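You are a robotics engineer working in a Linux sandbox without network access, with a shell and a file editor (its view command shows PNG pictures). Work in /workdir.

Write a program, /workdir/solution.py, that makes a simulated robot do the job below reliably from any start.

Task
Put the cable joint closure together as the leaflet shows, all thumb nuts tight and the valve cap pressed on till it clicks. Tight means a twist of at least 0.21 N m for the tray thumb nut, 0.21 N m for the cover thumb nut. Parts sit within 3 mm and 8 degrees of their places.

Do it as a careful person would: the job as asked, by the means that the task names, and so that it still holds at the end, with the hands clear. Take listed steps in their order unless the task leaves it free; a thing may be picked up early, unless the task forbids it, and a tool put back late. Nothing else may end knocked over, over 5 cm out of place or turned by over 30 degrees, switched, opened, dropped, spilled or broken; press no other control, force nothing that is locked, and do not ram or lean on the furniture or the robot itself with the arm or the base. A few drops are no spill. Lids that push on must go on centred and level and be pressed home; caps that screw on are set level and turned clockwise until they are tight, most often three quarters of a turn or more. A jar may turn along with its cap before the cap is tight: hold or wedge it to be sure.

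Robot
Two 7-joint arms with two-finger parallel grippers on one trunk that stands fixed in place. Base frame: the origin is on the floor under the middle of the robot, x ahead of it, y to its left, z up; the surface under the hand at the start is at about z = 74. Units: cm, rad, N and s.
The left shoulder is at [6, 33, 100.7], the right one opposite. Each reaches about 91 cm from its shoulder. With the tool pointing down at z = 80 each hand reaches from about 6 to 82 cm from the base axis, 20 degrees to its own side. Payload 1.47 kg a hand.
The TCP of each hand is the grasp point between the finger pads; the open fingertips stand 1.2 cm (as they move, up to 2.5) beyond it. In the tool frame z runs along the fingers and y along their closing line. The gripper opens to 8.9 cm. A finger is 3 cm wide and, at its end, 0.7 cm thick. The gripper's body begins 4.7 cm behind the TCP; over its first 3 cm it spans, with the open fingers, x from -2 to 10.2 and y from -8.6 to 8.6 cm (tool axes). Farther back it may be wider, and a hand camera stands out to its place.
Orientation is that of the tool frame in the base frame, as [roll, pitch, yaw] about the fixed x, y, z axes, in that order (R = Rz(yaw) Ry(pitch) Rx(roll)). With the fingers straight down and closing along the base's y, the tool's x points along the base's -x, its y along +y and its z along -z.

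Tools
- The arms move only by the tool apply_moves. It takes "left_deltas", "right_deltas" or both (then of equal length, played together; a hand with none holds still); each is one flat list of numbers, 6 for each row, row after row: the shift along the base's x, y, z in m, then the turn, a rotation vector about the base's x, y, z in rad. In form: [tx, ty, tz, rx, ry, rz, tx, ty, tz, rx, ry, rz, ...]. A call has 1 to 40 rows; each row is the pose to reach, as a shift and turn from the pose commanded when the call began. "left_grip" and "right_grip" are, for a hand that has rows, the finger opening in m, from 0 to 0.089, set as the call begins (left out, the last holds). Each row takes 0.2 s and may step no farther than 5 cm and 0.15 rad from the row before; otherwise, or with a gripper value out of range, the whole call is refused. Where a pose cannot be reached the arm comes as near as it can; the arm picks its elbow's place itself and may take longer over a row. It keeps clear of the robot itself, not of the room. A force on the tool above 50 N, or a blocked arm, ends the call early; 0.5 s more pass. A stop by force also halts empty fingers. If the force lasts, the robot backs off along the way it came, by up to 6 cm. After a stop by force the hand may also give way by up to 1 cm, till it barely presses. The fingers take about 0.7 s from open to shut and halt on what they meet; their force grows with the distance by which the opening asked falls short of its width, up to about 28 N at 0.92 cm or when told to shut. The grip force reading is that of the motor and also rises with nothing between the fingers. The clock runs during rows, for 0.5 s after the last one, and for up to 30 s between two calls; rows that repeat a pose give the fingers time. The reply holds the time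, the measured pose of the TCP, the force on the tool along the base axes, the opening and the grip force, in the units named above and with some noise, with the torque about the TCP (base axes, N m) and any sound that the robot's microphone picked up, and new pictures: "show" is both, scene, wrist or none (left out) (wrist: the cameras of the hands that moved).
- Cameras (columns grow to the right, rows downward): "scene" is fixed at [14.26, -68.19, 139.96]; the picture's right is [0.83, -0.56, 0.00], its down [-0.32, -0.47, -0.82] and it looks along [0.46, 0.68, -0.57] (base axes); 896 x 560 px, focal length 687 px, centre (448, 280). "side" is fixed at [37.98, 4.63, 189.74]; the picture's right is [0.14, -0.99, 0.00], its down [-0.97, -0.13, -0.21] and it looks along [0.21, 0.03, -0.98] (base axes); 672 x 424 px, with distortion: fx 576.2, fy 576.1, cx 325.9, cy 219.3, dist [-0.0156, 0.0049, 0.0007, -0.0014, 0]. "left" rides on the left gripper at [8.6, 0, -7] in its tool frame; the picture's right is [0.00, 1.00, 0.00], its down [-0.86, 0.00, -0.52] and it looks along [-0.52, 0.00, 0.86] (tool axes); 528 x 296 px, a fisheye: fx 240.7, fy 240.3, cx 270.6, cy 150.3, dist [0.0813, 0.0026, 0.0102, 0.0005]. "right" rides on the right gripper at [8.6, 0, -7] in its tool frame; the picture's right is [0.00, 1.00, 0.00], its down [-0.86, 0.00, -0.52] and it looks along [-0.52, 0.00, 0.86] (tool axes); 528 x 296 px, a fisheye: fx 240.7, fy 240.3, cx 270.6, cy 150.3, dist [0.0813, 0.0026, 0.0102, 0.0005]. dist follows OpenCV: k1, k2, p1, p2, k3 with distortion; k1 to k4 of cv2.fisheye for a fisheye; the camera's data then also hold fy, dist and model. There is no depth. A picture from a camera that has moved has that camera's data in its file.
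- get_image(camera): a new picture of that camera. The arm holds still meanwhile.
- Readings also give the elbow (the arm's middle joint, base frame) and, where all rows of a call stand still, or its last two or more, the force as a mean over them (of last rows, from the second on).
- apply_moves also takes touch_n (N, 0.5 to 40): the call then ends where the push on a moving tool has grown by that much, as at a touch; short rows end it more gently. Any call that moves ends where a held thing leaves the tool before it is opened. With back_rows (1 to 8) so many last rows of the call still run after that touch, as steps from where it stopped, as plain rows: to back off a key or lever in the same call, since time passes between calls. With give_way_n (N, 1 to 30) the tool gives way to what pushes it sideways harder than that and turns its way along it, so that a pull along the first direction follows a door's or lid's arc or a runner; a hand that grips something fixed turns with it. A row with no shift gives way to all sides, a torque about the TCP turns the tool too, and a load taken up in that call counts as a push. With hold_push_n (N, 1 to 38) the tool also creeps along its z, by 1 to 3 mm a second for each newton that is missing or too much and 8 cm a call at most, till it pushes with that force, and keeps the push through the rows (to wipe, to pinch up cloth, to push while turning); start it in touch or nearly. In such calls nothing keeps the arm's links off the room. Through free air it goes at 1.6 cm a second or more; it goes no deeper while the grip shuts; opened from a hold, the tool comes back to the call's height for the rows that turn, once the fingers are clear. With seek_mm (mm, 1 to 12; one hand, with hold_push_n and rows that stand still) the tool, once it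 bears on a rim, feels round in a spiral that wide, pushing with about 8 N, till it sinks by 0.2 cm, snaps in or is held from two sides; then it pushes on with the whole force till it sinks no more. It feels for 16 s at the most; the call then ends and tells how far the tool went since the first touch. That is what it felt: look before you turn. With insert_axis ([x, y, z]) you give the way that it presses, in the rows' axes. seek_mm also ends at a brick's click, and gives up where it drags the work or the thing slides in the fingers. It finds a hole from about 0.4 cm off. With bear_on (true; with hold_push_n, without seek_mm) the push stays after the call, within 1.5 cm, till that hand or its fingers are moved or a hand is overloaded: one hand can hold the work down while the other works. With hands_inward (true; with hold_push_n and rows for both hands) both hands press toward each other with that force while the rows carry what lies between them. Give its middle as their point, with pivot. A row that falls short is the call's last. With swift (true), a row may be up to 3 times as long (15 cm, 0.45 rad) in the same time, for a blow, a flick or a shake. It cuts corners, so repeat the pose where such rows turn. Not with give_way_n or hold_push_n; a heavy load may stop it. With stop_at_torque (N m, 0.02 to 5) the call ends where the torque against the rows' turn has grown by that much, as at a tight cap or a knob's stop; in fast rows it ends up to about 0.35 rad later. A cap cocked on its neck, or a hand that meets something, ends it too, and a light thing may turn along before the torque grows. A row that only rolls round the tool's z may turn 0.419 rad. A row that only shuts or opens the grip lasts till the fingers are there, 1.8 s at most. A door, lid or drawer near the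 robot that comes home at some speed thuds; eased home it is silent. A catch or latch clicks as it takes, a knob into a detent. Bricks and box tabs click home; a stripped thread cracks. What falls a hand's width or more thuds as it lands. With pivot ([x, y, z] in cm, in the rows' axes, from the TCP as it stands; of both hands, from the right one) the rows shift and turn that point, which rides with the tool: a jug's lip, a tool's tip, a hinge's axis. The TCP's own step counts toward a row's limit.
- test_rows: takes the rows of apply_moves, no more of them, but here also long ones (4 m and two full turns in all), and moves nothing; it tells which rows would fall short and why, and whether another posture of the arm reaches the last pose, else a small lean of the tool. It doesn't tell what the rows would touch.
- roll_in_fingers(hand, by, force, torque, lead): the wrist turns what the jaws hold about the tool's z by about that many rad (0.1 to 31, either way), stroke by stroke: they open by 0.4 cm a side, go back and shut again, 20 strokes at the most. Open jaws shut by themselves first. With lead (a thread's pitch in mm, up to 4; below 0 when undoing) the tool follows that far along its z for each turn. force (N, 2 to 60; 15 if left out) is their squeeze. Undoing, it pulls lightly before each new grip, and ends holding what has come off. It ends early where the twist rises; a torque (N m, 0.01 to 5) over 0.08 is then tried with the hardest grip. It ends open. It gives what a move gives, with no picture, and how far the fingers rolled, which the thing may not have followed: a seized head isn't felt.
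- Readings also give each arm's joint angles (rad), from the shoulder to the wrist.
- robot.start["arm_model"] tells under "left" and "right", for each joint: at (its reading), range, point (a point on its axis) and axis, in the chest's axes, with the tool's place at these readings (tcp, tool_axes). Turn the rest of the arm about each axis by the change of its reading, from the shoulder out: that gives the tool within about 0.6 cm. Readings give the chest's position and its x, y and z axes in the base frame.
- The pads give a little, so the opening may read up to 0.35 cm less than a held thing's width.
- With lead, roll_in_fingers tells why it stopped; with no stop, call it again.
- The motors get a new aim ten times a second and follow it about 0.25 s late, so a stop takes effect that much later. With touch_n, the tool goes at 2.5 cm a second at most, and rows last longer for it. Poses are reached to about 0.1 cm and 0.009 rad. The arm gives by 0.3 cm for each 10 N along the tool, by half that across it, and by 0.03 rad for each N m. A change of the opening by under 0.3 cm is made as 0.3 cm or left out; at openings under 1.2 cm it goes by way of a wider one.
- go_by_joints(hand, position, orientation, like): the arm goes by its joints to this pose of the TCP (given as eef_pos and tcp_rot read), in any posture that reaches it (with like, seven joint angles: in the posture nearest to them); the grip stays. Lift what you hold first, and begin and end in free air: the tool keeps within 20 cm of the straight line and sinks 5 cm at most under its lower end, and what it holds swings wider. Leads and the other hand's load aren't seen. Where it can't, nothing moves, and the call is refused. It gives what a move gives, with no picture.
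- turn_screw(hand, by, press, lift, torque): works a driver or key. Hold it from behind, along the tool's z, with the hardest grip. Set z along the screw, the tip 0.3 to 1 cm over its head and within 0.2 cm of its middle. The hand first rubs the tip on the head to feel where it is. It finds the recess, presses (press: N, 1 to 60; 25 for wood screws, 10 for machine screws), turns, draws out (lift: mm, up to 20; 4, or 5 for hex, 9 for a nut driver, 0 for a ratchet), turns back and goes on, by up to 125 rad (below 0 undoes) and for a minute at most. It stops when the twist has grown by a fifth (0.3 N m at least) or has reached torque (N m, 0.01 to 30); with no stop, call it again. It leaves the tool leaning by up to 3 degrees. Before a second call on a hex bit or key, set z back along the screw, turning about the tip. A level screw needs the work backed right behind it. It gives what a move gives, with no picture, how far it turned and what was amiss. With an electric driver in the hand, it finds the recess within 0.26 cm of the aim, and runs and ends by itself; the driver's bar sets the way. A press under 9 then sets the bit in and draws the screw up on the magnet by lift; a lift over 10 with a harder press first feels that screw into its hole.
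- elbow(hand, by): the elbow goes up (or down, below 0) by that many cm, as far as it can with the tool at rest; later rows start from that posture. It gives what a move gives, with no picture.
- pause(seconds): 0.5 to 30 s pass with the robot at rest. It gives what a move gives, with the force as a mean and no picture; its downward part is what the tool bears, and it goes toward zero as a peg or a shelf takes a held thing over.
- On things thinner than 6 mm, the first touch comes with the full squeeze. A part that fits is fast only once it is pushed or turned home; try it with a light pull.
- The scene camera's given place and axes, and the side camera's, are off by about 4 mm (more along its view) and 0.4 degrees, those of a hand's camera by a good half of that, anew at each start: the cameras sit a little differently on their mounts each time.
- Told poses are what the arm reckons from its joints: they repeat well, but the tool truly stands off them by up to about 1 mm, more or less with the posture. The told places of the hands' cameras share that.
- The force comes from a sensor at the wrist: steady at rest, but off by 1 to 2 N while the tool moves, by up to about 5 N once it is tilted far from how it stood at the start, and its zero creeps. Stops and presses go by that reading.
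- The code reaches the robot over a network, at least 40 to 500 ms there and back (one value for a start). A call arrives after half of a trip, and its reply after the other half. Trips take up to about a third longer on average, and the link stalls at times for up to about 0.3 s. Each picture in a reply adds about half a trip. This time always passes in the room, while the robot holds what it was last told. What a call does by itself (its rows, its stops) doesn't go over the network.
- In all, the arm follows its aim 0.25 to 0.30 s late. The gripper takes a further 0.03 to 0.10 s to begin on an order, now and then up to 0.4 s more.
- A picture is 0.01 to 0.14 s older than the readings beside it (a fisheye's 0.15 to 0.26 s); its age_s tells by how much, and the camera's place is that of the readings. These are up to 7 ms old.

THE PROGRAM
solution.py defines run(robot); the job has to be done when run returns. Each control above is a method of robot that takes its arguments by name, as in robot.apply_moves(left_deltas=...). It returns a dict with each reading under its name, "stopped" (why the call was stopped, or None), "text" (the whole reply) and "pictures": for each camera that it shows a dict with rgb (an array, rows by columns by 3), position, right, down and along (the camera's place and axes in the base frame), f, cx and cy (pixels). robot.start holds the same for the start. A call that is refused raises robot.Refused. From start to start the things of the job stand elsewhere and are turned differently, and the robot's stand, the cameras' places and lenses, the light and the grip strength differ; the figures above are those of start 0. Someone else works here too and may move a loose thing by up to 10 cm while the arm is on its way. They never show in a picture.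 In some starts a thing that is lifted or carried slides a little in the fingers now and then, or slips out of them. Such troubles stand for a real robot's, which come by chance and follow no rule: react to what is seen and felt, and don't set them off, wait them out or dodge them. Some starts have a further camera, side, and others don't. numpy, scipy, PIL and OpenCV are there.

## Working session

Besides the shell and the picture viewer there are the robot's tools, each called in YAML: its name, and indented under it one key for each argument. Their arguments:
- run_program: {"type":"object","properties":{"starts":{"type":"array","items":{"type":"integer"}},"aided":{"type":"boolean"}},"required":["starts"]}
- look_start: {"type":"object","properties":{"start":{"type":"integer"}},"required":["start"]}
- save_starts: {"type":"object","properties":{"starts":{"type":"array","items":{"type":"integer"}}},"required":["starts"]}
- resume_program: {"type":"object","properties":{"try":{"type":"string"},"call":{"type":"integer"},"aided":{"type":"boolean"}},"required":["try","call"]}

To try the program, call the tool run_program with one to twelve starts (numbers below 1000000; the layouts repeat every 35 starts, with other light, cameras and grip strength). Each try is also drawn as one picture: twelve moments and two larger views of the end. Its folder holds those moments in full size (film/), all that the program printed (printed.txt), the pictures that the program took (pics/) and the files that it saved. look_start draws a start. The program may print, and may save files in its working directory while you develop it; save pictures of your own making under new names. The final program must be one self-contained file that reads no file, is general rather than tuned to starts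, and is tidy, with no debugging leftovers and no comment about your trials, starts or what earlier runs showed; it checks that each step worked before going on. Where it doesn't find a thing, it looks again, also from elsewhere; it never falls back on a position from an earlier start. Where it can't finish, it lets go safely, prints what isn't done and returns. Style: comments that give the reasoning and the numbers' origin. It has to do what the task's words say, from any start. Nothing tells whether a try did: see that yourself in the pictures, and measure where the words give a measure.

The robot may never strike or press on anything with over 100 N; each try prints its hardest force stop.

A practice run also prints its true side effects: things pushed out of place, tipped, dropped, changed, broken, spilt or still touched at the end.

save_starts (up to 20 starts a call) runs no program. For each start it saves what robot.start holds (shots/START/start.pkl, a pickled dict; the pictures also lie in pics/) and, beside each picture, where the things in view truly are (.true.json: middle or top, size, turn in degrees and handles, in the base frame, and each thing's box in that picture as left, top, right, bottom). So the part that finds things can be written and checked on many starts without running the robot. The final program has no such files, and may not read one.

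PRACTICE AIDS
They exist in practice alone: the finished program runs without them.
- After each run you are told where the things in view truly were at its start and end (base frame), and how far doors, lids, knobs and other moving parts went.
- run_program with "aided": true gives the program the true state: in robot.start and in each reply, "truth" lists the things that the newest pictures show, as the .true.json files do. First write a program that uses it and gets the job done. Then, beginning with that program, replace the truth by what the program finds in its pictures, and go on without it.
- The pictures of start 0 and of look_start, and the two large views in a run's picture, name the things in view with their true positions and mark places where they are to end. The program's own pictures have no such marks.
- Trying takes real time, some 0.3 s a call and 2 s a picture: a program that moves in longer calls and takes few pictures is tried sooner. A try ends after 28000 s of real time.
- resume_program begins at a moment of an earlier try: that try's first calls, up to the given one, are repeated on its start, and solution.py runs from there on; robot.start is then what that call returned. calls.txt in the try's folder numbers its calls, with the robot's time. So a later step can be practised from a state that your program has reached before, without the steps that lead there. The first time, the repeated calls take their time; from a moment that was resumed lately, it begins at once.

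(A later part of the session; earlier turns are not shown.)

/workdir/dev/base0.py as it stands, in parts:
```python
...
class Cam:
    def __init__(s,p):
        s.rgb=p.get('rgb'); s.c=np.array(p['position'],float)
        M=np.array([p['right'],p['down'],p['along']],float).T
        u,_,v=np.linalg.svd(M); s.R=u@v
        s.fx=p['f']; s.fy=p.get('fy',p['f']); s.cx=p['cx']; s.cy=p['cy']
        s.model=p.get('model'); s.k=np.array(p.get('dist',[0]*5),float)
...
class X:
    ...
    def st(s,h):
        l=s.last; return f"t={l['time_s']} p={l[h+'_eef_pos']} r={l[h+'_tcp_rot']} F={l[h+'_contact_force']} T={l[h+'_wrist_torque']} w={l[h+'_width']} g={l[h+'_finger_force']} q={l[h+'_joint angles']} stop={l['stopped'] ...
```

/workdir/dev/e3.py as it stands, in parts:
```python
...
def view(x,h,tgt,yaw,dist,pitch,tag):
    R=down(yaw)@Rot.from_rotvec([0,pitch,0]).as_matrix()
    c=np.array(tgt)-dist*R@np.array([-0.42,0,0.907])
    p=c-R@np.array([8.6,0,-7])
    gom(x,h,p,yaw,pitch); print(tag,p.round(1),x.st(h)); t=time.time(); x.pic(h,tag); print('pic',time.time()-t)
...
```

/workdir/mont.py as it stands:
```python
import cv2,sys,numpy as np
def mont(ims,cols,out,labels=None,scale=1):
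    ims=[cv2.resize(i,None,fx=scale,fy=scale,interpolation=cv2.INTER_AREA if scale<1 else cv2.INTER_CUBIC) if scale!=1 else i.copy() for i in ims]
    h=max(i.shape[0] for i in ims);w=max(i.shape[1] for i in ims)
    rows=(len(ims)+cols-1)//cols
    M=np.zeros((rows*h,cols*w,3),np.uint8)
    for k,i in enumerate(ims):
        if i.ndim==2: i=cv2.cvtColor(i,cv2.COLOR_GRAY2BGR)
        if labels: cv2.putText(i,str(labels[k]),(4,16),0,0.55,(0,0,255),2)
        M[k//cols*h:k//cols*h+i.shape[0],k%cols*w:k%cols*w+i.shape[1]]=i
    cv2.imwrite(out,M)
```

```bash
cd /workdir; mkdir -p src; cat > src/a_geo.py <<'E'
"""Assemble the cable joint closure as its leaflet shows.

Order (leaflet panels 2 to 7): four seals, desiccant cartridge and earth link, the splice trays
(blue, orange, green, brown from the bottom up), tray lid and its brass nut, the cover, its four
yellow nuts and the valve cap.

Everything is found by fitting small CAD-like models to the edges in the hand cameras' pictures.
Lengths are in cm, angles in rad, forces in N.  A pose is a 4 x 4 matrix.
"""
import itertools

import cv2
import numpy as np
from scipy.spatial.transform import Rotation

HANDS = ("left", "right")


# ------------------------------------------------------------------------------------------------
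# Poses
# ------------------------------------------------------------------------------------------------

def frame(shift=(0, 0, 0), turn=(0, 0, 0)):
    """The pose with this origin and this rotation vector."""
    pose = np.eye(4)
    pose[:3, :3] = cv2.Rodrigues(np.array(turn, float))[0]
    pose[:3, 3] = shift
    return pose


def flat(x=0.0, y=0.0, z=0.0, yaw=0.0):
    return frame((x, y, z), (0, 0, yaw))


def inverse(pose):
    back = np.eye(4)
    back[:3, :3] = pose[:3, :3].T
    back[:3, 3] = -pose[:3, 3] @ pose[:3, :3]
    return back


def carry(pose, points):
    """Points given in a frame, expressed in that frame's parent."""
    return np.asarray(points, float) @ pose[:3, :3].T + pose[:3, 3]


def nudged(pose, shift=(0, 0, 0), turn=(0, 0, 0)):
    """The pose shifted along, and turned in place about, its parent's axes."""
    moved = frame(turn=turn) @ pose
    moved[:3, 3] = pose[:3, 3] + shift
    return moved


def raised(pose, by):
    return nudged(pose, (0, 0, by))


def turn_between(a, b):
    """The rotation vector, in the parent's axes, that takes pose a to pose b."""
    return Rotation.from_matrix(b[:3, :3] @ a[:3, :3].T).as_rotvec()


def gap(a, b):
    """Horizontal distance between two poses."""
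    return float(np.hypot(*(a[:2, 3] - b[:2, 3])))


def wrap(angle):
    return (angle + np.pi) % (2 * np.pi) - np.pi


def unit(vectors):
    return vectors / (np.linalg.norm(vectors, axis=-1, keepdims=True) + 1e-12)


def grid(*axes):
    return np.stack(np.meshgrid(*axes, indexing="ij"), -1).reshape(-1, len(axes))


def spread(half, step):
    """Evenly spaced values from -half to half, with 0 among them."""
    return np.linspace(-half, half, 2 * int(np.ceil(half / step)) + 1)


E
cat > src/b_shape.py <<'E'
# ------------------------------------------------------------------------------------------------
# Models
# ------------------------------------------------------------------------------------------------

class Shape:
    """Boxes and upright cylinders that hide things, and points along the edges a camera can see."""

    def __init__(self, spacing):
        self.spacing = spacing
        self.boxes = np.zeros((0, 2, 3))
        self.rods = np.zeros((0, 5))
        self.points = np.zeros((0, 3))
        self.tangents = np.zeros((0, 3))

    def _edge(self, points, tangents):
        self.points = np.vstack([self.points, points])
        self.tangents = np.vstack([self.tangents, np.broadcast_to(tangents, points.shape)])

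    def line(self, a, b):
        a, b = np.array(a, float), np.array(b, float)
        count = max(2, int(np.linalg.norm(b - a) / self.spacing))
        self._edge(a + (b - a) * (np.arange(count)[:, None] + 0.5) / count, unit(b - a))

    def loop(self, corners, z):
        for a, b in zip(corners, corners[1:] + corners[:1]):
            self.line((*a, z), (*b, z))

    def circle(self, x, y, z, radius):
        count = max(10, int(2 * np.pi * radius / self.spacing))
        angle = np.arange(count) * 2 * np.pi / count
        cos, sin = np.cos(angle), np.sin(angle)
        self._edge(np.c_[cos, sin, 0 * cos] * radius + (x, y, z), np.c_[-sin, cos, 0 * cos])

    def prism(self, corners, low, high):
        self.loop(corners, low)
        self.loop(corners, high)
        for corner in corners:
            self.line((*corner, low), (*corner, high))

    def block(self, xs, ys, zs):
        """A solid box whose edges are not used."""
        self.boxes = np.vstack([self.boxes, [np.sort(np.array([xs, ys, zs], float).T, axis=0)]])

    def box(self, xs, ys, zs):
        self.block(xs, ys, zs)
        self.prism(rectangle(xs, ys), *zs)

    def rod(self, x, y, radius, low, high):
        self.rods = np.vstack([self.rods, (x, y, radius, low, high)])

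    def cylinder(self, x, y, radius, low, high):
        self.rod(x, y, radius, low, high)
        self.circle(x, y, low, radius)
        self.circle(x, y, high, radius)

    def edges(self, eye):
        """Edge points and directions, with the outlines that the cylinders show to this eye."""
        points, tangents = [self.points], [self.tangents]
        for x, y, radius, low, high in self.rods:
            away = np.hypot(eye[0] - x, eye[1] - y)
            if away <= radius:
                continue
            count = max(2, int((high - low) / self.spacing))
            z = low + (high - low) * (np.arange(count) + 0.5) / count
            for side in (-1, 1):
                angle = np.arctan2(eye[1] - y, eye[0] - x) + side * np.arccos(radius / away)
                points.append(grid([x + radius * np.cos(angle)], [y + radius * np.sin(angle)], z))
                tangents.append(np.tile((0.0, 0.0, 1.0), (count, 1)))
        return np.vstack(points), np.vstack(tangents)

    def entry(self, eye, points, grown=0.0):
        """Where each ray from the eye (0) through a point (1) first meets the solid; else inf."""
        rays = points - eye
        rays = np.where(np.abs(rays) < 1e-9, 1e-9, rays)
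        first = np.full(len(rays), np.inf)
        if len(self.boxes):
            near, far = -np.inf, np.inf
            for k in range(3):
                a = (self.boxes[:, 0, k, None] - grown - eye[k]) / rays[:, k]
                b = (self.boxes[:, 1, k, None] + grown - eye[k]) / rays[:, k]
                near, far = np.maximum(near, np.minimum(a, b)), np.minimum(far, np.maximum(a, b))
            first = np.where((near < far) & (far > 0), near, np.inf).min(0)
        if len(self.rods):
            offset = eye[:2] - self.rods[:, :2]
            square = (rays[:, :2] ** 2).sum(1)
            middle = -offset @ rays[:, :2].T / square
            outside = (offset ** 2).sum(1) - (self.rods[:, 2] + grown) ** 2
            half = np.sqrt(np.maximum(middle ** 2 - outside[:, None] / square, 0))
            a = (self.rods[:, 3, None] - grown - eye[2]) / rays[:, 2]
            b = (self.rods[:, 4, None] + grown - eye[2]) / rays[:, 2]
            near = np.maximum(middle - half, np.minimum(a, b))
            far = np.minimum(middle + half, np.maximum(a, b))
            first = np.minimum(first, np.where((near < far) & (far > 0), near, np.inf).min(0))
        return first


def rectangle(xs, ys):
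    return [(xs[0], ys[0]), (xs[1], ys[0]), (xs[1], ys[1]), (xs[0], ys[1])]


def both(half):
    return (-half, half)


E
cat > src/d_view.py <<'E'
# ------------------------------------------------------------------------------------------------
# Pictures and edge fitting
# ------------------------------------------------------------------------------------------------

class View:
    """One picture and the camera that took it."""

    def __init__(self, picture):
        self.rgb = np.asarray(picture["rgb"], np.float32)
        axes = np.array([picture["right"], picture["down"], picture["along"]], float).T
        self.pose = frame(picture["position"], Rotation.from_matrix(axes).as_rotvec())
        self.focal = np.array([picture["f"], picture.get("fy", picture["f"])])
        self.centre = np.array([picture["cx"], picture["cy"]])
        self.fisheye = picture.get("model") == "fisheye"
        self.dist = np.array(picture.get("dist", np.zeros(5)), float)

    def _stretch(self, radius):
        """Radial distortion.  The fixed cameras' other terms stay below a pixel."""
        terms = self.dist if self.fisheye else self.dist[:2]
        return np.polyval([*terms[::-1], 1], radius ** 2)

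    def pixels(self, points):
        """Where points, given in the camera's frame, lie in the picture."""
        off_axis = np.hypot(points[..., 0], points[..., 1]) + 1e-9
        angle = np.arctan2(off_axis, points[..., 2])
        radius = angle if self.fisheye else np.tan(np.minimum(angle, 1.2))
        scale = radius * self._stretch(radius) / off_axis
        return points[..., :2] * scale[..., None] * self.focal + self.centre

    def rays(self, pixels):
        """Unit directions, in the camera's frame, of pixels."""
        plane = (np.asarray(pixels, float) - self.centre) / self.focal
        radius = seen = np.linalg.norm(plane, axis=-1, keepdims=True)
        for _ in range(8):
            radius = seen / self._stretch(radius)
        angle = radius if self.fisheye else np.arctan(radius)
        return np.concatenate([unit(plane) * np.sin(angle), np.cos(angle)], -1)

    def shows(self, pixels, margin=3):
        size = np.array(self.rgb.shape[1::-1])
        return np.all((pixels >= margin) & (pixels <= size - 1 - margin), axis=-1)


def sample(image, pixels):
    """Interpolated values of an image at a two-dimensional array of pixels."""
    return cv2.remap(image, pixels.astype(np.float32), None, cv2.INTER_CUBIC,
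                     borderMode=cv2.BORDER_REPLICATE)


def hidden(points, blockers, grown=0.12):
    """Which points lie behind one of the (shape, pose) pairs; all is in the camera's frame."""
    behind = np.zeros(len(points), bool)
    for shape, pose in blockers:
        back = inverse(pose)
        entry = shape.entry(back[:3, 3], carry(back, points), grown)
        # What a thing merely rests on or against does not hide it.
        behind |= (1 - entry) * np.linalg.norm(points, axis=1) > 3 * grown
    return behind


def visible_edges(view, shape, pose, blockers):
    """Model points, pixels and picture normals of the edges that stand free in a view.

    Poses are in the camera's frame.
    """
    eye = inverse(pose)[:3, 3]
    points, tangents = shape.edges(eye)
    pixels = view.pixels(carry(pose, points))
    # An edge that points at the camera has no direction in the picture.
    keep = view.shows(pixels) & (np.abs((unit(points - eye) * tangents).sum(1)) < 0.96)
    keep[keep] = shape.entry(eye, points[keep], -0.004) > 1
    keep[keep] = ~hidden(carry(pose, points[keep]), blockers)
    points, tangents, pixels = points[keep], tangents[keep], pixels[keep]
    # An inner edge within 3 pixels of the outline would be taken for the (stronger) outline.
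    pixel = np.linalg.norm(points - eye, axis=1, keepdims=True) / view.focal[0]
    across = unit(np.cross(points - eye, tangents)) * pixel
    beside = np.vstack([points + k * across for k in (-3, -0.1, 0.1, 3)])
    solid = np.isfinite(shape.entry(eye, beside)).reshape(4, -1)
    keep = ~(solid[1] & solid[2]) | (solid[0] & solid[3])
    along = unit(view.pixels(carry(pose, points + 0.01 * tangents)) - pixels)
    return points[keep], pixels[keep], np.c_[-along[:, 1], along[:, 0]][keep]


def nearest_edges(view, pixels, normals, reach):
    """How far along each normal the picture's best edge lies (pixels), and how clear it is."""
    steps = np.arange(-reach - 1, reach + 1.01, 0.5)
    across = pixels[:, None] + steps[:, None] * normals[:, None]
    along = normals[:, None, ::-1] * (0.6, -0.6)
    colours = (sample(view.rgb, across + along) + sample(view.rgb, across - along)) / 2
    slope = np.linalg.norm(colours[:, 2:] - colours[:, :-2], axis=2)
    before, here, after = slope[:, :-2], slope[:, 1:-1], slope[:, 2:]
    steps = steps[2:-2]
    merit = np.sqrt(here) * np.exp(-0.5 * (steps / reach) ** 2) * (here >= np.maximum(before, after))
    best = np.arange(len(pixels)), merit.argmax(1)
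    bend = np.minimum(before[best] - 2 * here[best] + after[best], -1e-6)
    offsets = steps[best[1]] + np.clip(0.25 * (before[best] - after[best]) / bend, -0.5, 0.5)
    # Grain makes slopes of up to about 6 grey levels a pixel; from 30 on an edge is plain.
    return offsets, np.clip((here[best] - 6) / 24, 0, 1) * (merit[best] > 0)


E
cat > dev/lib.py <<'E'
import glob,pickle,sys,json
sys.path.insert(0,'/workdir')
for f in sorted(glob.glob('/workdir/src/*.py')): exec(compile(open(f).read(),f,'exec'))
from mont import mont
np.set_printoptions(precision=3,suppress=True,linewidth=170)
def toolpose(st,h): return frame(st[h+'_eef_pos'],Rotation.from_euler('xyz',st[h+'_tcp_rot']).as_rotvec())
def loadlog(r): return pickle.load(open(f'/workdir/runs/{r}/log.pkl','rb'))
E
python3 -c "
exec(open('dev/lib.py').read())
for r in ['005_start0','006_start0','006_start3','006_start8','006_start20']:
  for h in HANDS:
    M=[inverse(toolpose(e['state'],h))@View(e['pic']).pose for e in loadlog(r) if e['cam']==h]
    if M:
      v=np.array([np.r_[m[:3,3],Rotation.from_matrix(m[:3,:3]).as_rotvec()] for m in M]); print(r,h,v.mean(0).round(4).tolist(),v.std(0).round(4).tolist())
print(M[0])
"
```

```text
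005_start0 left [8.581, -0.0114, -7.0508, -0.4255, -0.4261, 1.5293] [0.0493, 0.0483, 0.0228, 0.0007, 0.0009, 0.0007]
006_start0 left [8.5776, -0.0582, -7.0522, -0.4261, -0.4273, 1.5293] [0.0098, 0.0606, 0.0088, 0.0005, 0.0007, 0.0006]
006_start0 right [8.5587, -0.0513, -7.0012, -0.4266, -0.426, 1.5295] [0.0127, 0.0634, 0.0071, 0.0004, 0.0006, 0.0008]
006_start3 left [8.5776, -0.0086, -7.0467, -0.4251, -0.4272, 1.5299] [0.0332, 0.0198, 0.0143, 0.0013, 0.0018, 0.0005]
006_start3 right [8.5291, -0.019, -7.0338, -0.4248, -0.4266, 1.5295] [0.0661, 0.0205, 0.0207, 0.0019, 0.0015, 0.0005]
006_start8 left [8.5385, 0.0109, -7.0828, -0.4264, -0.4265, 1.5293] [0.0609, 0.0156, 0.0114, 0.0004, 0.0012, 0.0005]
006_start8 right [8.5128, 0.0035, -7.0168, -0.4261, -0.427, 1.5291] [0.0745, 0.0251, 0.0254, 0.0007, 0.0005, 0.0003]
006_start20 left [8.5881, -0.0309, -7.0339, -0.4253, -0.4261, 1.5292] [0.0499, 0.0473, 0.0121, 0.001, 0.0006, 0.0007]
006_start20 right [8.5818, -0.0317, -6.9679, -0.4252, -0.426, 1.5294] [0.0492, 0.0368, 0.0131, 0.0009, 0.0005, 0.0005]
[[-0.    -0.856 -0.517  8.486]
 [ 1.    -0.     0.001  0.036]
 [-0.001 -0.517  0.856 -6.987]
 [ 0.     0.     0.     1.   ]]
```

```bash
cd /workdir; python3 -c "
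exec(open('dev/lib.py').read())
for r,h in [('005_start0','left'),('006_start8','right')]:
  for e in loadlog(r):
    if e['cam']!=h: continue
    T=toolpose(e['state'],h); C=View(e['pic']).pose
    m=inverse(T)@C
    print(T[:3,3],round(e['state'][h+'_tcp_rot'][2],2),m[:3,3], C[:3,3]-carry(T,[8.55,0,-7.02]), Rotation.from_matrix(m[:3,:3]).as_rotvec())
"
```

```text
[57.43 14.8  93.61] 2.2 [ 8.623  0.051 -7.03 ] [-0.002  0.089  0.01 ] [-0.425 -0.427  1.529]
[58.78  8.73 93.16] 1.57 [ 8.654  0.005 -7.013] [0.005 0.099 0.035] [-0.426 -0.427  1.53 ]
[53.7  13.03 88.97] -0.01 [ 8.568 -0.07  -7.045] [0.005 0.069 0.031] [-0.425 -0.427  1.528]
[60.31 13.   91.68] 0.0 [ 8.562 -0.06  -7.084] [0.012 0.06  0.064] [-0.425 -0.427  1.529]
[58.83 10.73 93.67] -1.57 [ 8.498 -0.003 -7.086] [0.004 0.052 0.066] [-0.427 -0.426  1.529]
[58.8  12.89 91.78] -2.9 [ 8.558  0.033 -7.077] [-0.01   0.031  0.057] [-0.426 -0.426  1.528]
[59.81 22.29 86.34] -2.9 [ 8.558  0.067 -7.074] [-0.024  0.063  0.054] [-0.424 -0.426  1.53 ]
[58.76 23.02 86.37] -1.57 [ 8.5    0.013 -7.06 ] [-0.013  0.05   0.04 ] [-0.426 -0.426  1.53 ]
[54.94 22.02 84.57] -0.0 [ 8.603 -0.071 -7.079] [0.033 0.071 0.073] [-0.425 -0.426  1.529]
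[58.79 20.99 86.35] 1.57 [ 8.604 -0.041 -7.073] [-0.041  0.054  0.053] [-0.425 -0.426  1.529]
[58.8   2.94 86.32] 1.57 [ 8.656 -0.005 -7.047] [-0.005  0.106  0.027] [-0.425 -0.427  1.53 ]
[54.89  3.96 84.61] 0.0 [ 8.598 -0.096 -7.046] [0.038 0.097 0.039] [-0.425 -0.425  1.529]
[58.84  5.09 86.32] -1.57 [ 8.514  0.01  -7.033] [-0.01   0.036  0.013] [-0.427 -0.427  1.53 ]
[59.81  4.24 86.38] -2.9 [ 8.559  0.07  -7.023] [-0.025  0.066  0.003] [-0.427 -0.425  1.53 ]
[51.84 45.05 91.1 ] -0.01 [ 8.585 -0.101 -7.055] [0.019 0.101 0.045] [-0.425 -0.427  1.529]
[56.22 40.68 87.2 ] 1.57 [ 8.632 -0.019 -7.039] [-0.019  0.068  0.049] [-0.425 -0.425  1.53 ]
[56.21 45.99 86.11] 1.57 [ 8.601  0.003 -7.073] [0.003 0.056 0.048] [-0.426 -0.427  1.53 ]
[56.92 43.17 85.95] -1.2 [ 8.487 -0.017 -7.036] [-0.005  0.06   0.028] [-0.425 -0.427  1.529]
[35.39 23.29 82.68] 0.2 [ 8.548 -0.06  -7.027] [-0.017  0.058  0.006] [-0.426 -0.425  1.53 ]
[40.35 22.16 82.46] 1.77 [ 8.609 -0.016 -7.046] [-0.029  0.057  0.02 ] [-0.426 -0.426  1.53 ]
[40.6  23.61 82.71] 2.5 [ 8.62   0.036 -7.063] [-0.042  0.076  0.02 ] [-0.425 -0.427  1.53 ]
[47.87 11.21 84.5 ] 2.3 [ 8.646  0.021 -7.008] [-0.048  0.086 -0.013] [-0.424 -0.424  1.529]
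[ 46.25  -1.94 108.53] 3.14 [ 8.66  -0.042 -6.97 ] [-0.11  -0.042 -0.05 ] [-0.425 -0.426  1.529]
[ 45.3  -14.04  99.94] -0.0 [ 8.488  0.027 -7.019] [-0.055 -0.026 -0.029] [-0.426 -0.428  1.529]
[ 45.25 -42.06  99.97] -0.0 [ 8.47   0.026 -7.027] [-0.075 -0.026 -0.029] [-0.427 -0.427  1.53 ]
[ 73.26 -41.99  99.99] -0.0 [ 8.489 -0.    -7.021] [-0.055  0.    -0.025] [-0.427 -0.427  1.529]
[ 73.31 -14.    99.98] -0.0 [ 8.457  0.008 -7.047] [-0.095 -0.008 -0.016] [-0.425 -0.427  1.529]
```

```bash
cd /workdir; cat > dev/meas.py <<'E'
exec(open('/workdir/dev/lib.py').read())
NOM=frame([8.55,0,-7.02],[-0.4258,-0.4262,1.5293])
D0=dict(L=13.5,W=8.0,H=5.5,s0=5.7,s1=6.05,sz=5.52,ringx=-10,ro=1.5,ri=1.15,rz=2.1,sx=9,sy=6.7,sr=.3,st=7.5,px=5.5,pr=.4,pt=6.5,pc=5.7,ptr=.22,mr=.3,mt=6.5,m0=5.1,
 nx=9.8,ny=2.1,nr=.25,nt=3.2,ti=12.5,t1=1.07,t2=3.65,wi=4.85,fl=.6,slz=2.2,wo=5.3,ft=.5,
 cL=14,cW=8,cH=.5,chx=9,chy=6.7,chr=.45,hx=7.7,hy=2.5,hz=2.6,vr=.38,vt=4.3,
 ex=1.0,ey=1.6,ez=3.3,eg=.6,ec=1.23,
 tx=7,ty=2.7,tz=1.0,thx=5.5,thr=.52,tcr=.47,p0=1.1,p1=4.5,py=2.3,
 kx=.7,ky=2.9,kz=.3,khy=2.1,khr=.4,ktx=.6,kty=1.2,ktz=4,
 ur=1.37,uz=1.6,uh=.35,u0=0.4,dr=1.0,dz=4.6,d1=3.7,dr0=.95,ar=.78,az=1.8,
 f_in=0.0,f_tip=1.2,f_x=1.5,f_out=.7,f_step=-.6,f_out2=1.25,f_x2=1.0,f_top=-2.0,f_pad=-2.3)
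def shell(d):
    s=Shape(0.35)
    for k in (-1,1):
        s.box(both(d['L']),(k*d['wi'],k*d['W']),(d['H']-d['ft'],d['H']))
        s.block(both(d['L']),(k*d['wi'],k*d['wo']),(0,d['H']))
        s.loop(rectangle(both(d['L']-.02),(k*d['s0'],k*d['s1'])),d['sz'])
        s.box((k*d['ti'],k*d['L']),both(d['t1']),(d['slz'],d['H']))
        s.box((k*d['ti'],k*d['L']),both(d['wo']),(0,d['slz']))
        s.rod(k*d['px'],0,d['pr'],1,d['pc']); s.circle(k*d['px'],0,d['pt'],d['ptr'])
        s.rod(d['nx'],k*d['ny'],d['nr'],d['fl'],d['nt']-.4)
        for j in (-1,1):
            s.box((k*d['ti'],k*d['L']),(j*d['t2'],j*d['wi']),(d['slz'],d['H']))
            s.cylinder(k*d['sx'],j*d['sy'],d['sr'],d['H']+.01,d['st'])
    s.block(both(d['L']),both(d['wo']),(0,d['fl']))
    s.loop(rectangle(both(d['ti']),both(d['wi'])),d['fl'])
    s.cylinder(d['ringx'],0,d['ro'],d['fl'],d['rz']); s.circle(d['ringx'],0,d['rz'],d['ri'])
    s.cylinder(0,0,d['mr'],d['m0'],d['mt'])
    return s
def cover(d):
    s=Shape(.35); s.box(both(d['cL']),both(d['cW']),(0,d['cH'])); s.box(both(d['hx']),both(d['hy']),(d['cH'],d['hz']))
    s.cylinder(0,0,d['vr'],d['hz'],d['vt'])
    for k in (-1,1):
        for j in (-1,1): s.circle(k*d['chx'],j*d['chy'],d['cH'],d['chr'])
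    return s
def seal(d):
    s=Shape(.15); x,y,g,c=d['ex'],d['ey'],d['eg'],d['ec']
    h=[(x,y),(g,y),(g,c),(-g,c),(-g,y),(-x,y)]
    s.prism(h+[(-a,-b) for a,b in h],0,d['ez']); s.block(both(x),both(c),(0,d['ez']))
    for k in(-1,1): s.block((k*g,k*x),both(y),(0,d['ez']))
    return s
def tray(d):
    s=Shape(.25); s.box(both(d['tx']),both(d['ty']),(0,d['tz'])); s.circle(0,0,d['tz'],d['tcr'])
    for k in (-1,1): s.circle(k*d['thx'],0,d['tz'],d['thr']); s.loop(rectangle((k*d['p0'],k*d['p1']),both(d['py'])),d['tz'])
    return s
def link(d):
    s=Shape(.15); s.box(both(d['kx']),both(d['ky']),(0,d['kz'])); s.box(both(d['ktx']),both(d['kty']),(d['kz'],d['ktz']))
    for k in (-1,1): s.circle(0,k*d['khy'],d['kz'],d['khr'])
    return s
def nut(d):
    s=Shape(.15); s.cylinder(0,0,d['ur'],d['u0'],d['uz']); s.circle(0,0,d['uz'],d['uh']); return s
def cart(d):
    s=Shape(.15); s.cylinder(0,0,d['dr'],d['d1'],d['dz']); s.cylinder(0,0,d['dr0'],0,d['d1']); return s
def cap(d):
    s=Shape(.15); s.cylinder(0,0,d['ar'],0,d['az']); return s
def fingers(w=8.89):
    s=Shape(.15)
    for k in (-1,1):
        s.block(both(1.55),(k*(w/2-.05),k*(w/2+.8)),(-3,1.35)); s.block(both(1.55),(k*w/2,k*(w/2+1.4)),(-3,-.3)); s.block(both(2),(k*w/2,k*(w/2+4)),(-6,-1.8))
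    return s
def draw(view,items,scale=3,crop=True):
    im=cv2.resize(np.clip(view.rgb,0,255).astype(np.uint8)[...,::-1],None,fx=scale,fy=scale,interpolation=cv2.INTER_CUBIC)
    allp=[]
    for px in items:
        for u,v in px: cv2.circle(im,(int(((u+.5)*scale-.5)*8),int(((v+.5)*scale-.5)*8)),6,(255,0,255),-1,cv2.LINE_AA,3)
        allp.append(px)
    if crop:
        p=np.vstack(allp); lo=np.maximum(0,(p.min(0)-6)*scale).astype(int); hi=((p.max(0)+7)*scale).astype(int); im=im[lo[1]:hi[1],lo[0]:hi[0]]
    return im
def solve(entries,objs,free,D,usetool=True,iters=(5,4,3,2,2,1.5,1.5),he=None,fix_he=False,intr=False,verbose=True):
    """objs: list of [fn,[x,y,yaw]]"""
    views=[View(e['pic']) for e in entries]
    base=[toolpose(e['state'],e['cam'])@NOM if usetool else v.pose for e,v in zip(entries,views)]
    c0=views[0].centre.copy(); f0=views[0].focal.copy()
    x=np.r_[np.zeros(10) if he is None else he,np.ravel([o[1] for o in objs]),[D[k] for k in free]]
    no=len(objs); F=[(fingers(),inverse(NOM))]
    def unpack(x):
        d=dict(D); d.update(zip(free,x[10+3*no:]))
        for v in views: v.centre=c0+x[7:9]; v.focal=f0+x[9]
        cams=[inverse(b@frame(x[:3],x[3:6])) for b in base]
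        return d,cams,[flat(*x[10+3*i:12+3*i],74+x[6],x[12+3*i]) for i in range(no)]
    for reach in iters:
        d,cams,ps=unpack(x); shapes=[o[0](d) for o in objs]; obs=[]
        for vi,v in enumerate(views):
            for oi in range(no):
                P=cams[vi]@ps[oi]
                if np.linalg.norm(P[:3,3])>45: continue
                bl=F+[(shapes[j],cams[vi]@ps[j]) for j in range(no) if j!=oi]
                pts,px,n=visible_edges(v,shapes[oi],P,bl)
                if len(pts)<15: continue
                allp=shapes[oi].edges(inverse(P)[:3,3])[0]
                from scipy.spatial import cKDTree
                idx=cKDTree(allp).query(pts)[1]
                off,w=nearest_edges(v,px,n,reach)
                obs.append((vi,oi,idx,px+n*off[:,None],n,w,len(allp),px))
        def res(x):
            d,cams,ps=unpack(x); cache={}; out=[]
            for vi,oi,idx,t,n,w,N,_ in obs:
                f=objs[oi][0]
                if f not in cache: cache[f]=f(d)
                P=cams[vi]@ps[oi]; a=cache[f].edges(inverse(P)[:3,3])[0]
                if len(a)!=N: return None
                out.append(((views[vi].pixels(carry(P,a[idx]))-t)*n).sum(1))
            return np.concatenate(out)
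        r=res(x); J=np.zeros((len(r),len(x))); w0=np.concatenate([o[5] for o in obs])
        for k in range(len(x)):
            if (k<7 and fix_he) or (7<=k<10 and not intr): continue
            for e in (1e-5,-1e-5):
                y=x.copy(); y[k]+=e; r2=res(y)
                if r2 is not None: J[:,k]=(r2-r)/e; break
        dx=np.zeros(len(x))
        for _ in range(6):
            w=w0/(1+((r+J@dx)/(reach*.25))**2)**2
            dx=-np.linalg.solve(J.T@(J*w[:,None])+np.eye(len(x))*np.r_[[1]*7,[.01]*3,[20]*(len(x)-10)],J.T@(w*r))
        x=x+dx
    rr=r+J@dx
    d,cams,ps=unpack(x)
    if verbose:
        print('med res',np.median(np.abs(rr[w0>.9])).round(3),'he',x[:3],x[3:6].round(4).tolist(),'z',x[6].round(3),'intr',x[7:10])
        print([(o[0].__name__,*x[10+3*i:12+3*i].round(2).tolist(),round(float(np.degrees(x[12+3*i])),1)) for i,o in enumerate(objs)])
        print({k:round(float(d[k]),3) for k in free})
    # per-view shift of object 0
    k=0; pv=[]
    for o in obs:
        n=len(o[2])
        if o[1]==0:
            Jv=J[k:k+n][:,[10,11,6,12]]; wv=w[k:k+n]; pv.append(-np.linalg.lstsq(Jv*np.sqrt(wv)[:,None],rr[k:k+n]*np.sqrt(wv),rcond=None)[0])
        k+=n
    pv=np.array(pv)
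    if verbose: print('per view std',pv.std(0).round(4).tolist())
    for i,o in enumerate(objs): o[1]=x[10+3*i:13+3*i]
    return x,d,views,obs,pv
E
cat > dev/m1.py <<'E'
exec(open('/workdir/dev/meas.py').read())
L=loadlog('005_start0')[:14]
free='L W H s0 s1 ringx ro ri rz sx sy sr st px pr pt ptr mr mt m0 nx ny nr ti t1 t2 wi fl slz'.split()
_s=shell
def shell(d): return _s({**d,'sz':d['H']+.02})
for ut,intr in ((True,False),(False,False),(False,True),(True,True)):
    x,d,views,obs,pv=solve(L,[[shell,[58.8,13,np.radians(-89)]]],free,D0,usetool=ut,intr=intr)
print(pv)
mont([draw(views[o[0]],[o[7]],3.5) for o in obs if o[0] in (2,6)],1,'v/a.png')
E
time python3 dev/m1.py
```

```text
med res 0.213 he [0.004 0.028 0.361] [-0.0012, 0.0024, 0.0046] z 0.184 intr [0. 0. 0.]
[('shell', 58.77, 12.97, -89.1)]
{'L': 13.45, 'W': 7.946, 'H': 5.6, 's0': 5.437, 's1': 5.764, 'ringx': -9.798, 'ro': 1.345, 'ri': 1.056, 'rz': 2.217, 'sx': 8.983, 'sy': 6.603, 'sr': 0.212, 'st': 7.317, 'px': 5.494, 'pr': 0.392, 'pt': 6.421, 'ptr': 0.201, 'mr': 0.202, 'mt': 6.224, 'm0': 4.497, 'nx': 9.784, 'ny': 2.1, 'nr': 0.289, 'ti': 12.506, 't1': 1.033, 't2': 3.564, 'wi': 4.817, 'fl': 0.604, 'slz': 2.205}
per view std [0.0067, 0.0053, 0.0096, 0.0005]
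med res 0.231 he [0.027 0.1   0.396] [0.001, 0.0017, 0.0041] z 0.261 intr [0. 0. 0.]
[('shell', 58.75, 13.04, -89.0)]
{'L': 13.43, 'W': 7.935, 'H': 5.568, 's0': 5.426, 's1': 5.751, 'ringx': -9.78, 'ro': 1.34, 'ri': 1.055, 'rz': 2.19, 'sx': 8.996, 'sy': 6.621, 'sr': 0.244, 'st': 7.272, 'px': 5.487, 'pr': 0.391, 'pt': 6.394, 'ptr': 0.2, 'mr': 0.202, 'mt': 6.189, 'm0': 4.473, 'nx': 9.77, 'ny': 2.094, 'nr': 0.289, 'ti': 12.495, 't1': 1.034, 't2': 3.553, 'wi': 4.807, 'fl': 0.567, 'slz': 2.167}
per view std [0.0094, 0.0065, 0.0086, 0.0007]
med res 0.216 he [-0.004  0.111  0.371] [0.0003, -0.0035, 0.0038] z 0.26 intr [-1.631  0.26   0.242]
[('shell', 58.75, 13.04, -89.0)]
{'L': 13.427, 'W': 7.927, 'H': 5.581, 's0': 5.426, 's1': 5.749, 'ringx': -9.78, 'ro': 1.34, 'ri': 1.056, 'rz': 2.193, 'sx': 8.987, 'sy': 6.621, 'sr': 0.241, 'st': 7.288, 'px': 5.486, 'pr': 0.392, 'pt': 6.401, 'ptr': 0.2, 'mr': 0.2, 'mt': 6.2, 'm0': 4.473, 'nx': 9.77, 'ny': 2.094, 'nr': 0.288, 'ti': 12.493, 't1': 1.034, 't2': 3.553, 'wi': 4.807, 'fl': 0.571, 'slz': 2.171}
per view std [0.008, 0.0059, 0.0082, 0.0005]
med res 0.19 he [-0.025  0.03   0.297] [-0.0004, -0.0037, 0.0046] z 0.157 intr [-1.797 -0.176  0.707]
[('shell', 58.77, 12.97, -89.1)]
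{'L': 13.449, 'W': 7.941, 'H': 5.63, 's0': 5.44, 's1': 5.763, 'ringx': -9.796, 'ro': 1.345, 'ri': 1.057, 'rz': 2.238, 'sx': 8.983, 'sy': 6.606, 'sr': 0.211, 'st': 7.353, 'px': 5.495, 'pr': 0.393, 'pt': 6.451, 'ptr': 0.201, 'mr': 0.201, 'mt': 6.262, 'm0': 4.525, 'nx': 9.783, 'ny': 2.1, 'nr': 0.288, 'ti': 12.505, 't1': 1.031, 't2': 3.566, 'wi': 4.819, 'fl': 0.623, 'slz': 2.219}
per view std [0.0047, 0.0052, 0.0093, 0.0004]
[[ 0.    -0.003  0.006 -0.   ]
 [ 0.004 -0.006  0.002  0.   ]
 [ 0.006 -0.002  0.007 -0.   ]
 [-0.004  0.009 -0.013 -0.   ]
 [ 0.002  0.003 -0.007 -0.   ]
 [-0.005  0.01  -0.021 -0.001]
 [ 0.004 -0.005 -0.005  0.   ]
 [-0.006  0.006  0.004 -0.   ]
 [-0.004 -0.001 -0.001 -0.001]
 [-0.002 -0.    -0.002 -0.   ]
 [ 0.005  0.002 -0.012 -0.   ]
 [-0.006 -0.003  0.01   0.   ]
 [ 0.007 -0.006  0.014  0.   ]
 [-0.004 -0.004 -0.002  0.001]]
real	0m15.468s
user	0m18.905s
sys	0m0.072s
```

View /workdir/v/a.png

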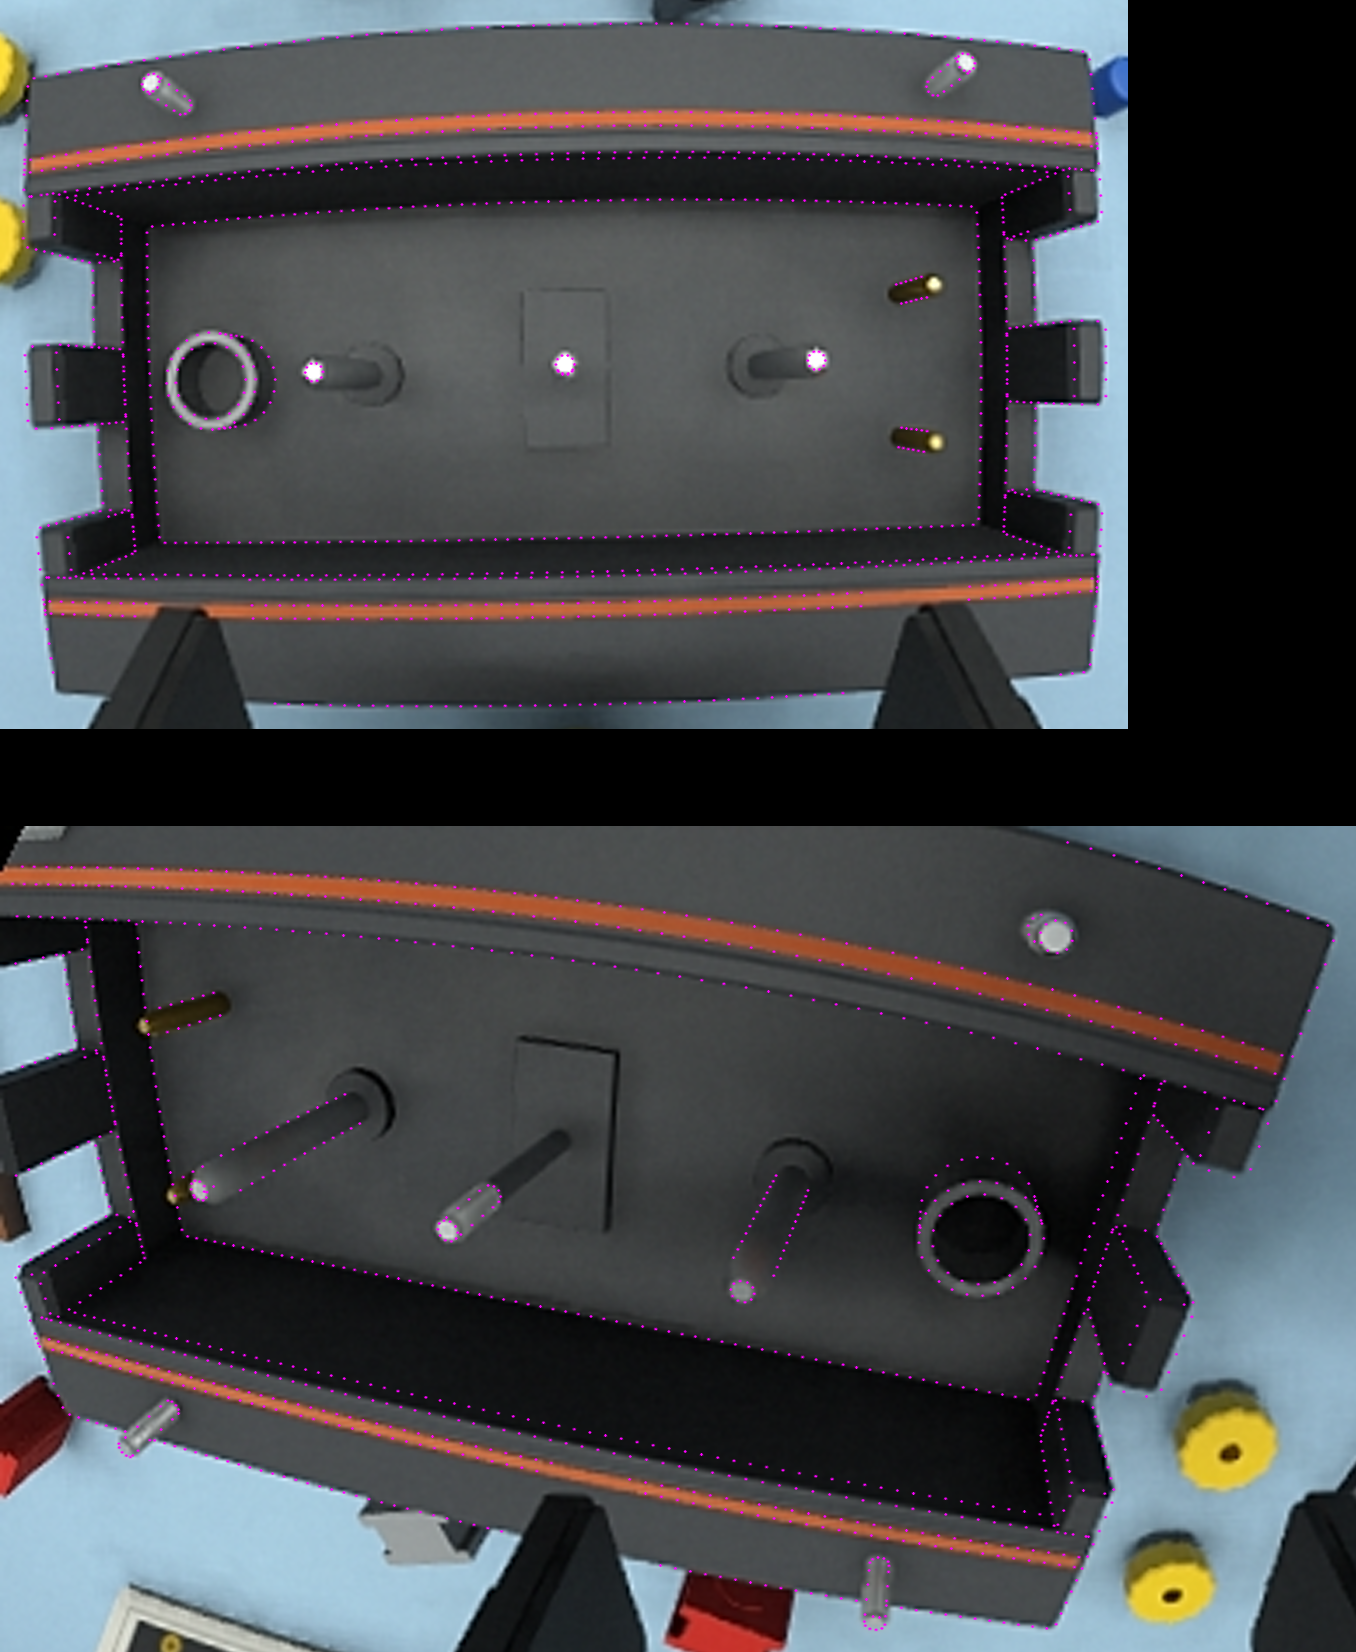

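```bash
cd /workdir; python3 - <<'E'
s=open('dev/meas.py').read()
s=s.replace("np.r_[[1]*7,[.01]*3","np.r_[[1]*6,1e9,[.01]*3")
a=s.index("def shell(d)"); b=s.index("def cover")
s=s[:a]+'''D0.update(H=5.8,s0=5.45,s1=5.75,ringx=-9.8,ro=1.35,ri=1.06,rz=2.4,sy=6.6,sr=.28,sr2=.22,st=7.5,pt=6.6,ptr=.2,mr=.28,mr2=.2,mt=6.4,m0=4.7,nr=.29,t1=1.04,t2=3.56,wi=4.82,fl=.8,slz=2.4,ta=12.65,tb=13.35,tH=5.75,sz=5.82,nt=3.3,ntr=.15,wt=5.0)
def shell(d):
    s=Shape(0.35)
    for k in (-1,1):
        s.block(both(d['L']),(k*d['wt'],k*d['W']),(d['H']-d['ft'],d['H']))
        s.loop(rectangle(both(d['L']),(k*d['wt'],k*d['W'])),d['H'])
        s.block(both(d['L']),(k*d['wi'],k*d['wo']),(0,d['H']-.5))
        s.loop(rectangle(both(d['L']-.02),(k*d['s0'],k*d['s1'])),d['H']+.01)
        s.box((k*d['ti'],k*d['L']),both(d['wo']),(0,d['slz']))
        s.rod(k*d['px'],0,d['pr'],1.2,d['pc']); s.circle(k*d['px'],0,d['pt'],d['ptr'])
        s.rod(d['nx'],k*d['ny'],d['nr'],d['fl'],d['nt']-.5); s.circle(d['nx'],k*d['ny'],d['nt'],d['ntr'])
        for ys in ((-d['wi'],-d['t2']),both(d['t1']),(d['t2'],d['wi'])):
            s.block((k*d['ti'],k*d['L']),ys,(d['slz'],d['H']-.8)); s.block((k*d['ta'],k*d['tb']),ys,(d['slz'],d['tH']))
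            s.loop(rectangle((k*d['ta'],k*d['tb']),ys),d['tH'])
        for j in (-1,1):
            s.rod(k*d['sx'],j*d['sy'],d['sr'],d['H']+.01,d['st']-.1); s.circle(k*d['sx'],j*d['sy'],d['st'],d['sr2'])
    s.block(both(d['L']),both(d['wo']),(0,d['fl']))
    s.loop(rectangle(both(d['ti']),both(d['wi'])),d['fl'])
    s.rod(d['ringx'],0,d['ro'],d['fl'],d['rz']); s.circle(d['ringx'],0,d['rz'],d['ri']); s.circle(d['ringx'],0,d['rz'],d['ro'])
    s.rod(0,0,d['mr'],d['m0'],d['mt']-.1); s.circle(0,0,d['mt'],d['mr2'])
    return s
'''+s[b:]
open('dev/meas.py','w').write(s)
s=open('src/d_view.py').read()
s=s.replace('''    slope = np.linalg.norm(colours[:, 2:] - colours[:, :-2], axis=2)
''','''    level = cv2.blur(colours, (7, 1)) + 10
    slope = np.linalg.norm(colours[:, 2:] - colours[:, :-2], axis=2)
''') if False else s
open('src/d_view.py','w').write(s)
E
cat > dev/m1.py <<'E'
exec(open('/workdir/dev/meas.py').read())
L=loadlog('005_start0')[:14]
free='L W H s0 s1 ringx ro ri rz sx sy sr sr2 st px pr pt ptr mr mr2 mt nx ny nr nt ntr ti t1 t2 wi wt fl slz ta tb tH wo'.split()
for g in (1,1.6,2.2):
  L2=[{**e,'pic':{**e['pic'],'rgb':(e['pic']['rgb']/128.)**g*128}} for e in L]
  for intr in (False,True):
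    x,d,views,obs,pv=solve(L2,[[shell,[58.8,13,np.radians(-89)]]],free,D0,intr=intr,he=np.r_[0,0,.3,0,.002,.004,0,0,0,0],iters=(3,2,2,1.5,1.5))
E
time python3 dev/m1.py
```

```text
med res 0.176 he [0.007 0.026 0.349] [-0.0014, 0.0022, 0.0046] z 0.0 intr [0. 0. 0.]
[('shell', 58.77, 12.97, -89.1)]
{'L': 13.441, 'W': 7.939, 'H': 5.8, 's0': 5.44, 's1': 5.766, 'ringx': -9.795, 'ro': 1.349, 'ri': 1.057, 'rz': 2.407, 'sx': 8.995, 'sy': 6.603, 'sr': 0.297, 'sr2': 0.202, 'st': 7.508, 'px': 5.496, 'pr': 0.392, 'pt': 6.611, 'ptr': 0.201, 'mr': 0.302, 'mr2': 0.199, 'mt': 6.415, 'nx': 9.792, 'ny': 2.099, 'nr': 0.289, 'nt': 3.409, 'ntr': 0.149, 'ti': 12.487, 't1': 1.003, 't2': 3.689, 'wi': 4.793, 'wt': 4.82, 'fl': 0.84, 'slz': 2.418, 'ta': 12.636, 'tb': 13.352, 'tH': 5.809, 'wo': 5.302}
per view std [0.0073, 0.0061, 0.011, 0.0005]
med res 0.16 he [-0.025  0.027  0.292] [0.0001, -0.0035, 0.0044] z 0.0 intr [-1.732 -0.313  0.673]
[('shell', 58.77, 12.98, -89.1)]
{'L': 13.441, 'W': 7.937, 'H': 5.796, 's0': 5.443, 's1': 5.767, 'ringx': -9.793, 'ro': 1.349, 'ri': 1.057, 'rz': 2.399, 'sx': 8.994, 'sy': 6.605, 'sr': 0.298, 'sr2': 0.201, 'st': 7.509, 'px': 5.496, 'pr': 0.393, 'pt': 6.612, 'ptr': 0.201, 'mr': 0.3, 'mr2': 0.198, 'mt': 6.423, 'nx': 9.792, 'ny': 2.099, 'nr': 0.289, 'nt': 3.403, 'ntr': 0.15, 'ti': 12.486, 't1': 1.0, 't2': 3.699, 'wi': 4.796, 'wt': 4.822, 'fl': 0.824, 'slz': 2.397, 'ta': 12.645, 'tb': 13.356, 'tH': 5.787, 'wo': 5.305}
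per view std [0.005, 0.006, 0.0102, 0.0004]
med res 0.175 he [0.005 0.029 0.344] [-0.0013, 0.0023, 0.0045] z 0.0 intr [0. 0. 0.]
[('shell', 58.77, 12.97, -89.1)]
{'L': 13.444, 'W': 7.948, 'H': 5.801, 's0': 5.45, 's1': 5.76, 'ringx': -9.797, 'ro': 1.339, 'ri': 1.071, 'rz': 2.41, 'sx': 8.995, 'sy': 6.603, 'sr': 0.293, 'sr2': 0.197, 'st': 7.511, 'px': 5.496, 'pr': 0.394, 'pt': 6.612, 'ptr': 0.193, 'mr': 0.299, 'mr2': 0.192, 'mt': 6.415, 'nx': 9.794, 'ny': 2.099, 'nr': 0.299, 'nt': 3.41, 'ntr': 0.139, 'ti': 12.489, 't1': 1.015, 't2': 3.692, 'wi': 4.791, 'wt': 4.833, 'fl': 0.822, 'slz': 2.439, 'ta': 12.643, 'tb': 13.355, 'tH': 5.813, 'wo': 5.307}
per view std [0.0076, 0.0061, 0.0107, 0.0005]
med res 0.157 he [-0.026  0.029  0.283] [0.0001, -0.0037, 0.0044] z 0.0 intr [-1.806 -0.299  0.743]
[('shell', 58.77, 12.98, -89.1)]
{'L': 13.443, 'W': 7.945, 'H': 5.797, 's0': 5.452, 's1': 5.76, 'ringx': -9.795, 'ro': 1.339, 'ri': 1.071, 'rz': 2.4, 'sx': 8.994, 'sy': 6.606, 'sr': 0.294, 'sr2': 0.196, 'st': 7.51, 'px': 5.496, 'pr': 0.394, 'pt': 6.611, 'ptr': 0.193, 'mr': 0.297, 'mr2': 0.191, 'mt': 6.422, 'nx': 9.793, 'ny': 2.1, 'nr': 0.299, 'nt': 3.404, 'ntr': 0.139, 'ti': 12.488, 't1': 1.013, 't2': 3.702, 'wi': 4.793, 'wt': 4.834, 'fl': 0.805, 'slz': 2.413, 'ta': 12.65, 'tb': 13.356, 'tH': 5.793, 'wo': 5.31}
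per view std [0.0051, 0.0062, 0.0096, 0.0004]
med res 0.174 he [0.004 0.033 0.339] [-0.0012, 0.0024, 0.0044] z 0.0 intr [0. 0. 0.]
[('shell', 58.77, 12.97, -89.1)]
{'L': 13.448, 'W': 7.957, 'H': 5.803, 's0': 5.46, 's1': 5.752, 'ringx': -9.798, 'ro': 1.331, 'ri': 1.081, 'rz': 2.413, 'sx': 8.994, 'sy': 6.604, 'sr': 0.289, 'sr2': 0.192, 'st': 7.515, 'px': 5.497, 'pr': 0.396, 'pt': 6.613, 'ptr': 0.185, 'mr': 0.296, 'mr2': 0.184, 'mt': 6.417, 'nx': 9.796, 'ny': 2.1, 'nr': 0.307, 'nt': 3.415, 'ntr': 0.13, 'ti': 12.492, 't1': 1.025, 't2': 3.697, 'wi': 4.787, 'wt': 4.844, 'fl': 0.809, 'slz': 2.452, 'ta': 12.649, 'tb': 13.357, 'tH': 5.819, 'wo': 5.309}
per view std [0.0077, 0.006, 0.0104, 0.0005]
med res 0.155 he [-0.026  0.032  0.275] [-0.0, -0.0039, 0.0044] z 0.0 intr [-1.851 -0.269  0.81 ]
[('shell', 58.77, 12.98, -89.1)]
{'L': 13.448, 'W': 7.952, 'H': 5.799, 's0': 5.46, 's1': 5.753, 'ringx': -9.795, 'ro': 1.33, 'ri': 1.08, 'rz': 2.4, 'sx': 8.993, 'sy': 6.607, 'sr': 0.291, 'sr2': 0.191, 'st': 7.511, 'px': 5.496, 'pr': 0.397, 'pt': 6.612, 'ptr': 0.186, 'mr': 0.293, 'mr2': 0.184, 'mt': 6.422, 'nx': 9.794, 'ny': 2.1, 'nr': 0.307, 'nt': 3.406, 'ntr': 0.13, 'ti': 12.487, 't1': 1.025, 't2': 3.704, 'wi': 4.788, 'wt': 4.845, 'fl': 0.797, 'slz': 2.421, 'ta': 12.653, 'tb': 13.357, 'tH': 5.8, 'wo': 5.31}
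per view std [0.0052, 0.0062, 0.0091, 0.0004]
real	0m17.685s
user	0m21.191s
sys	0m0.128s
```

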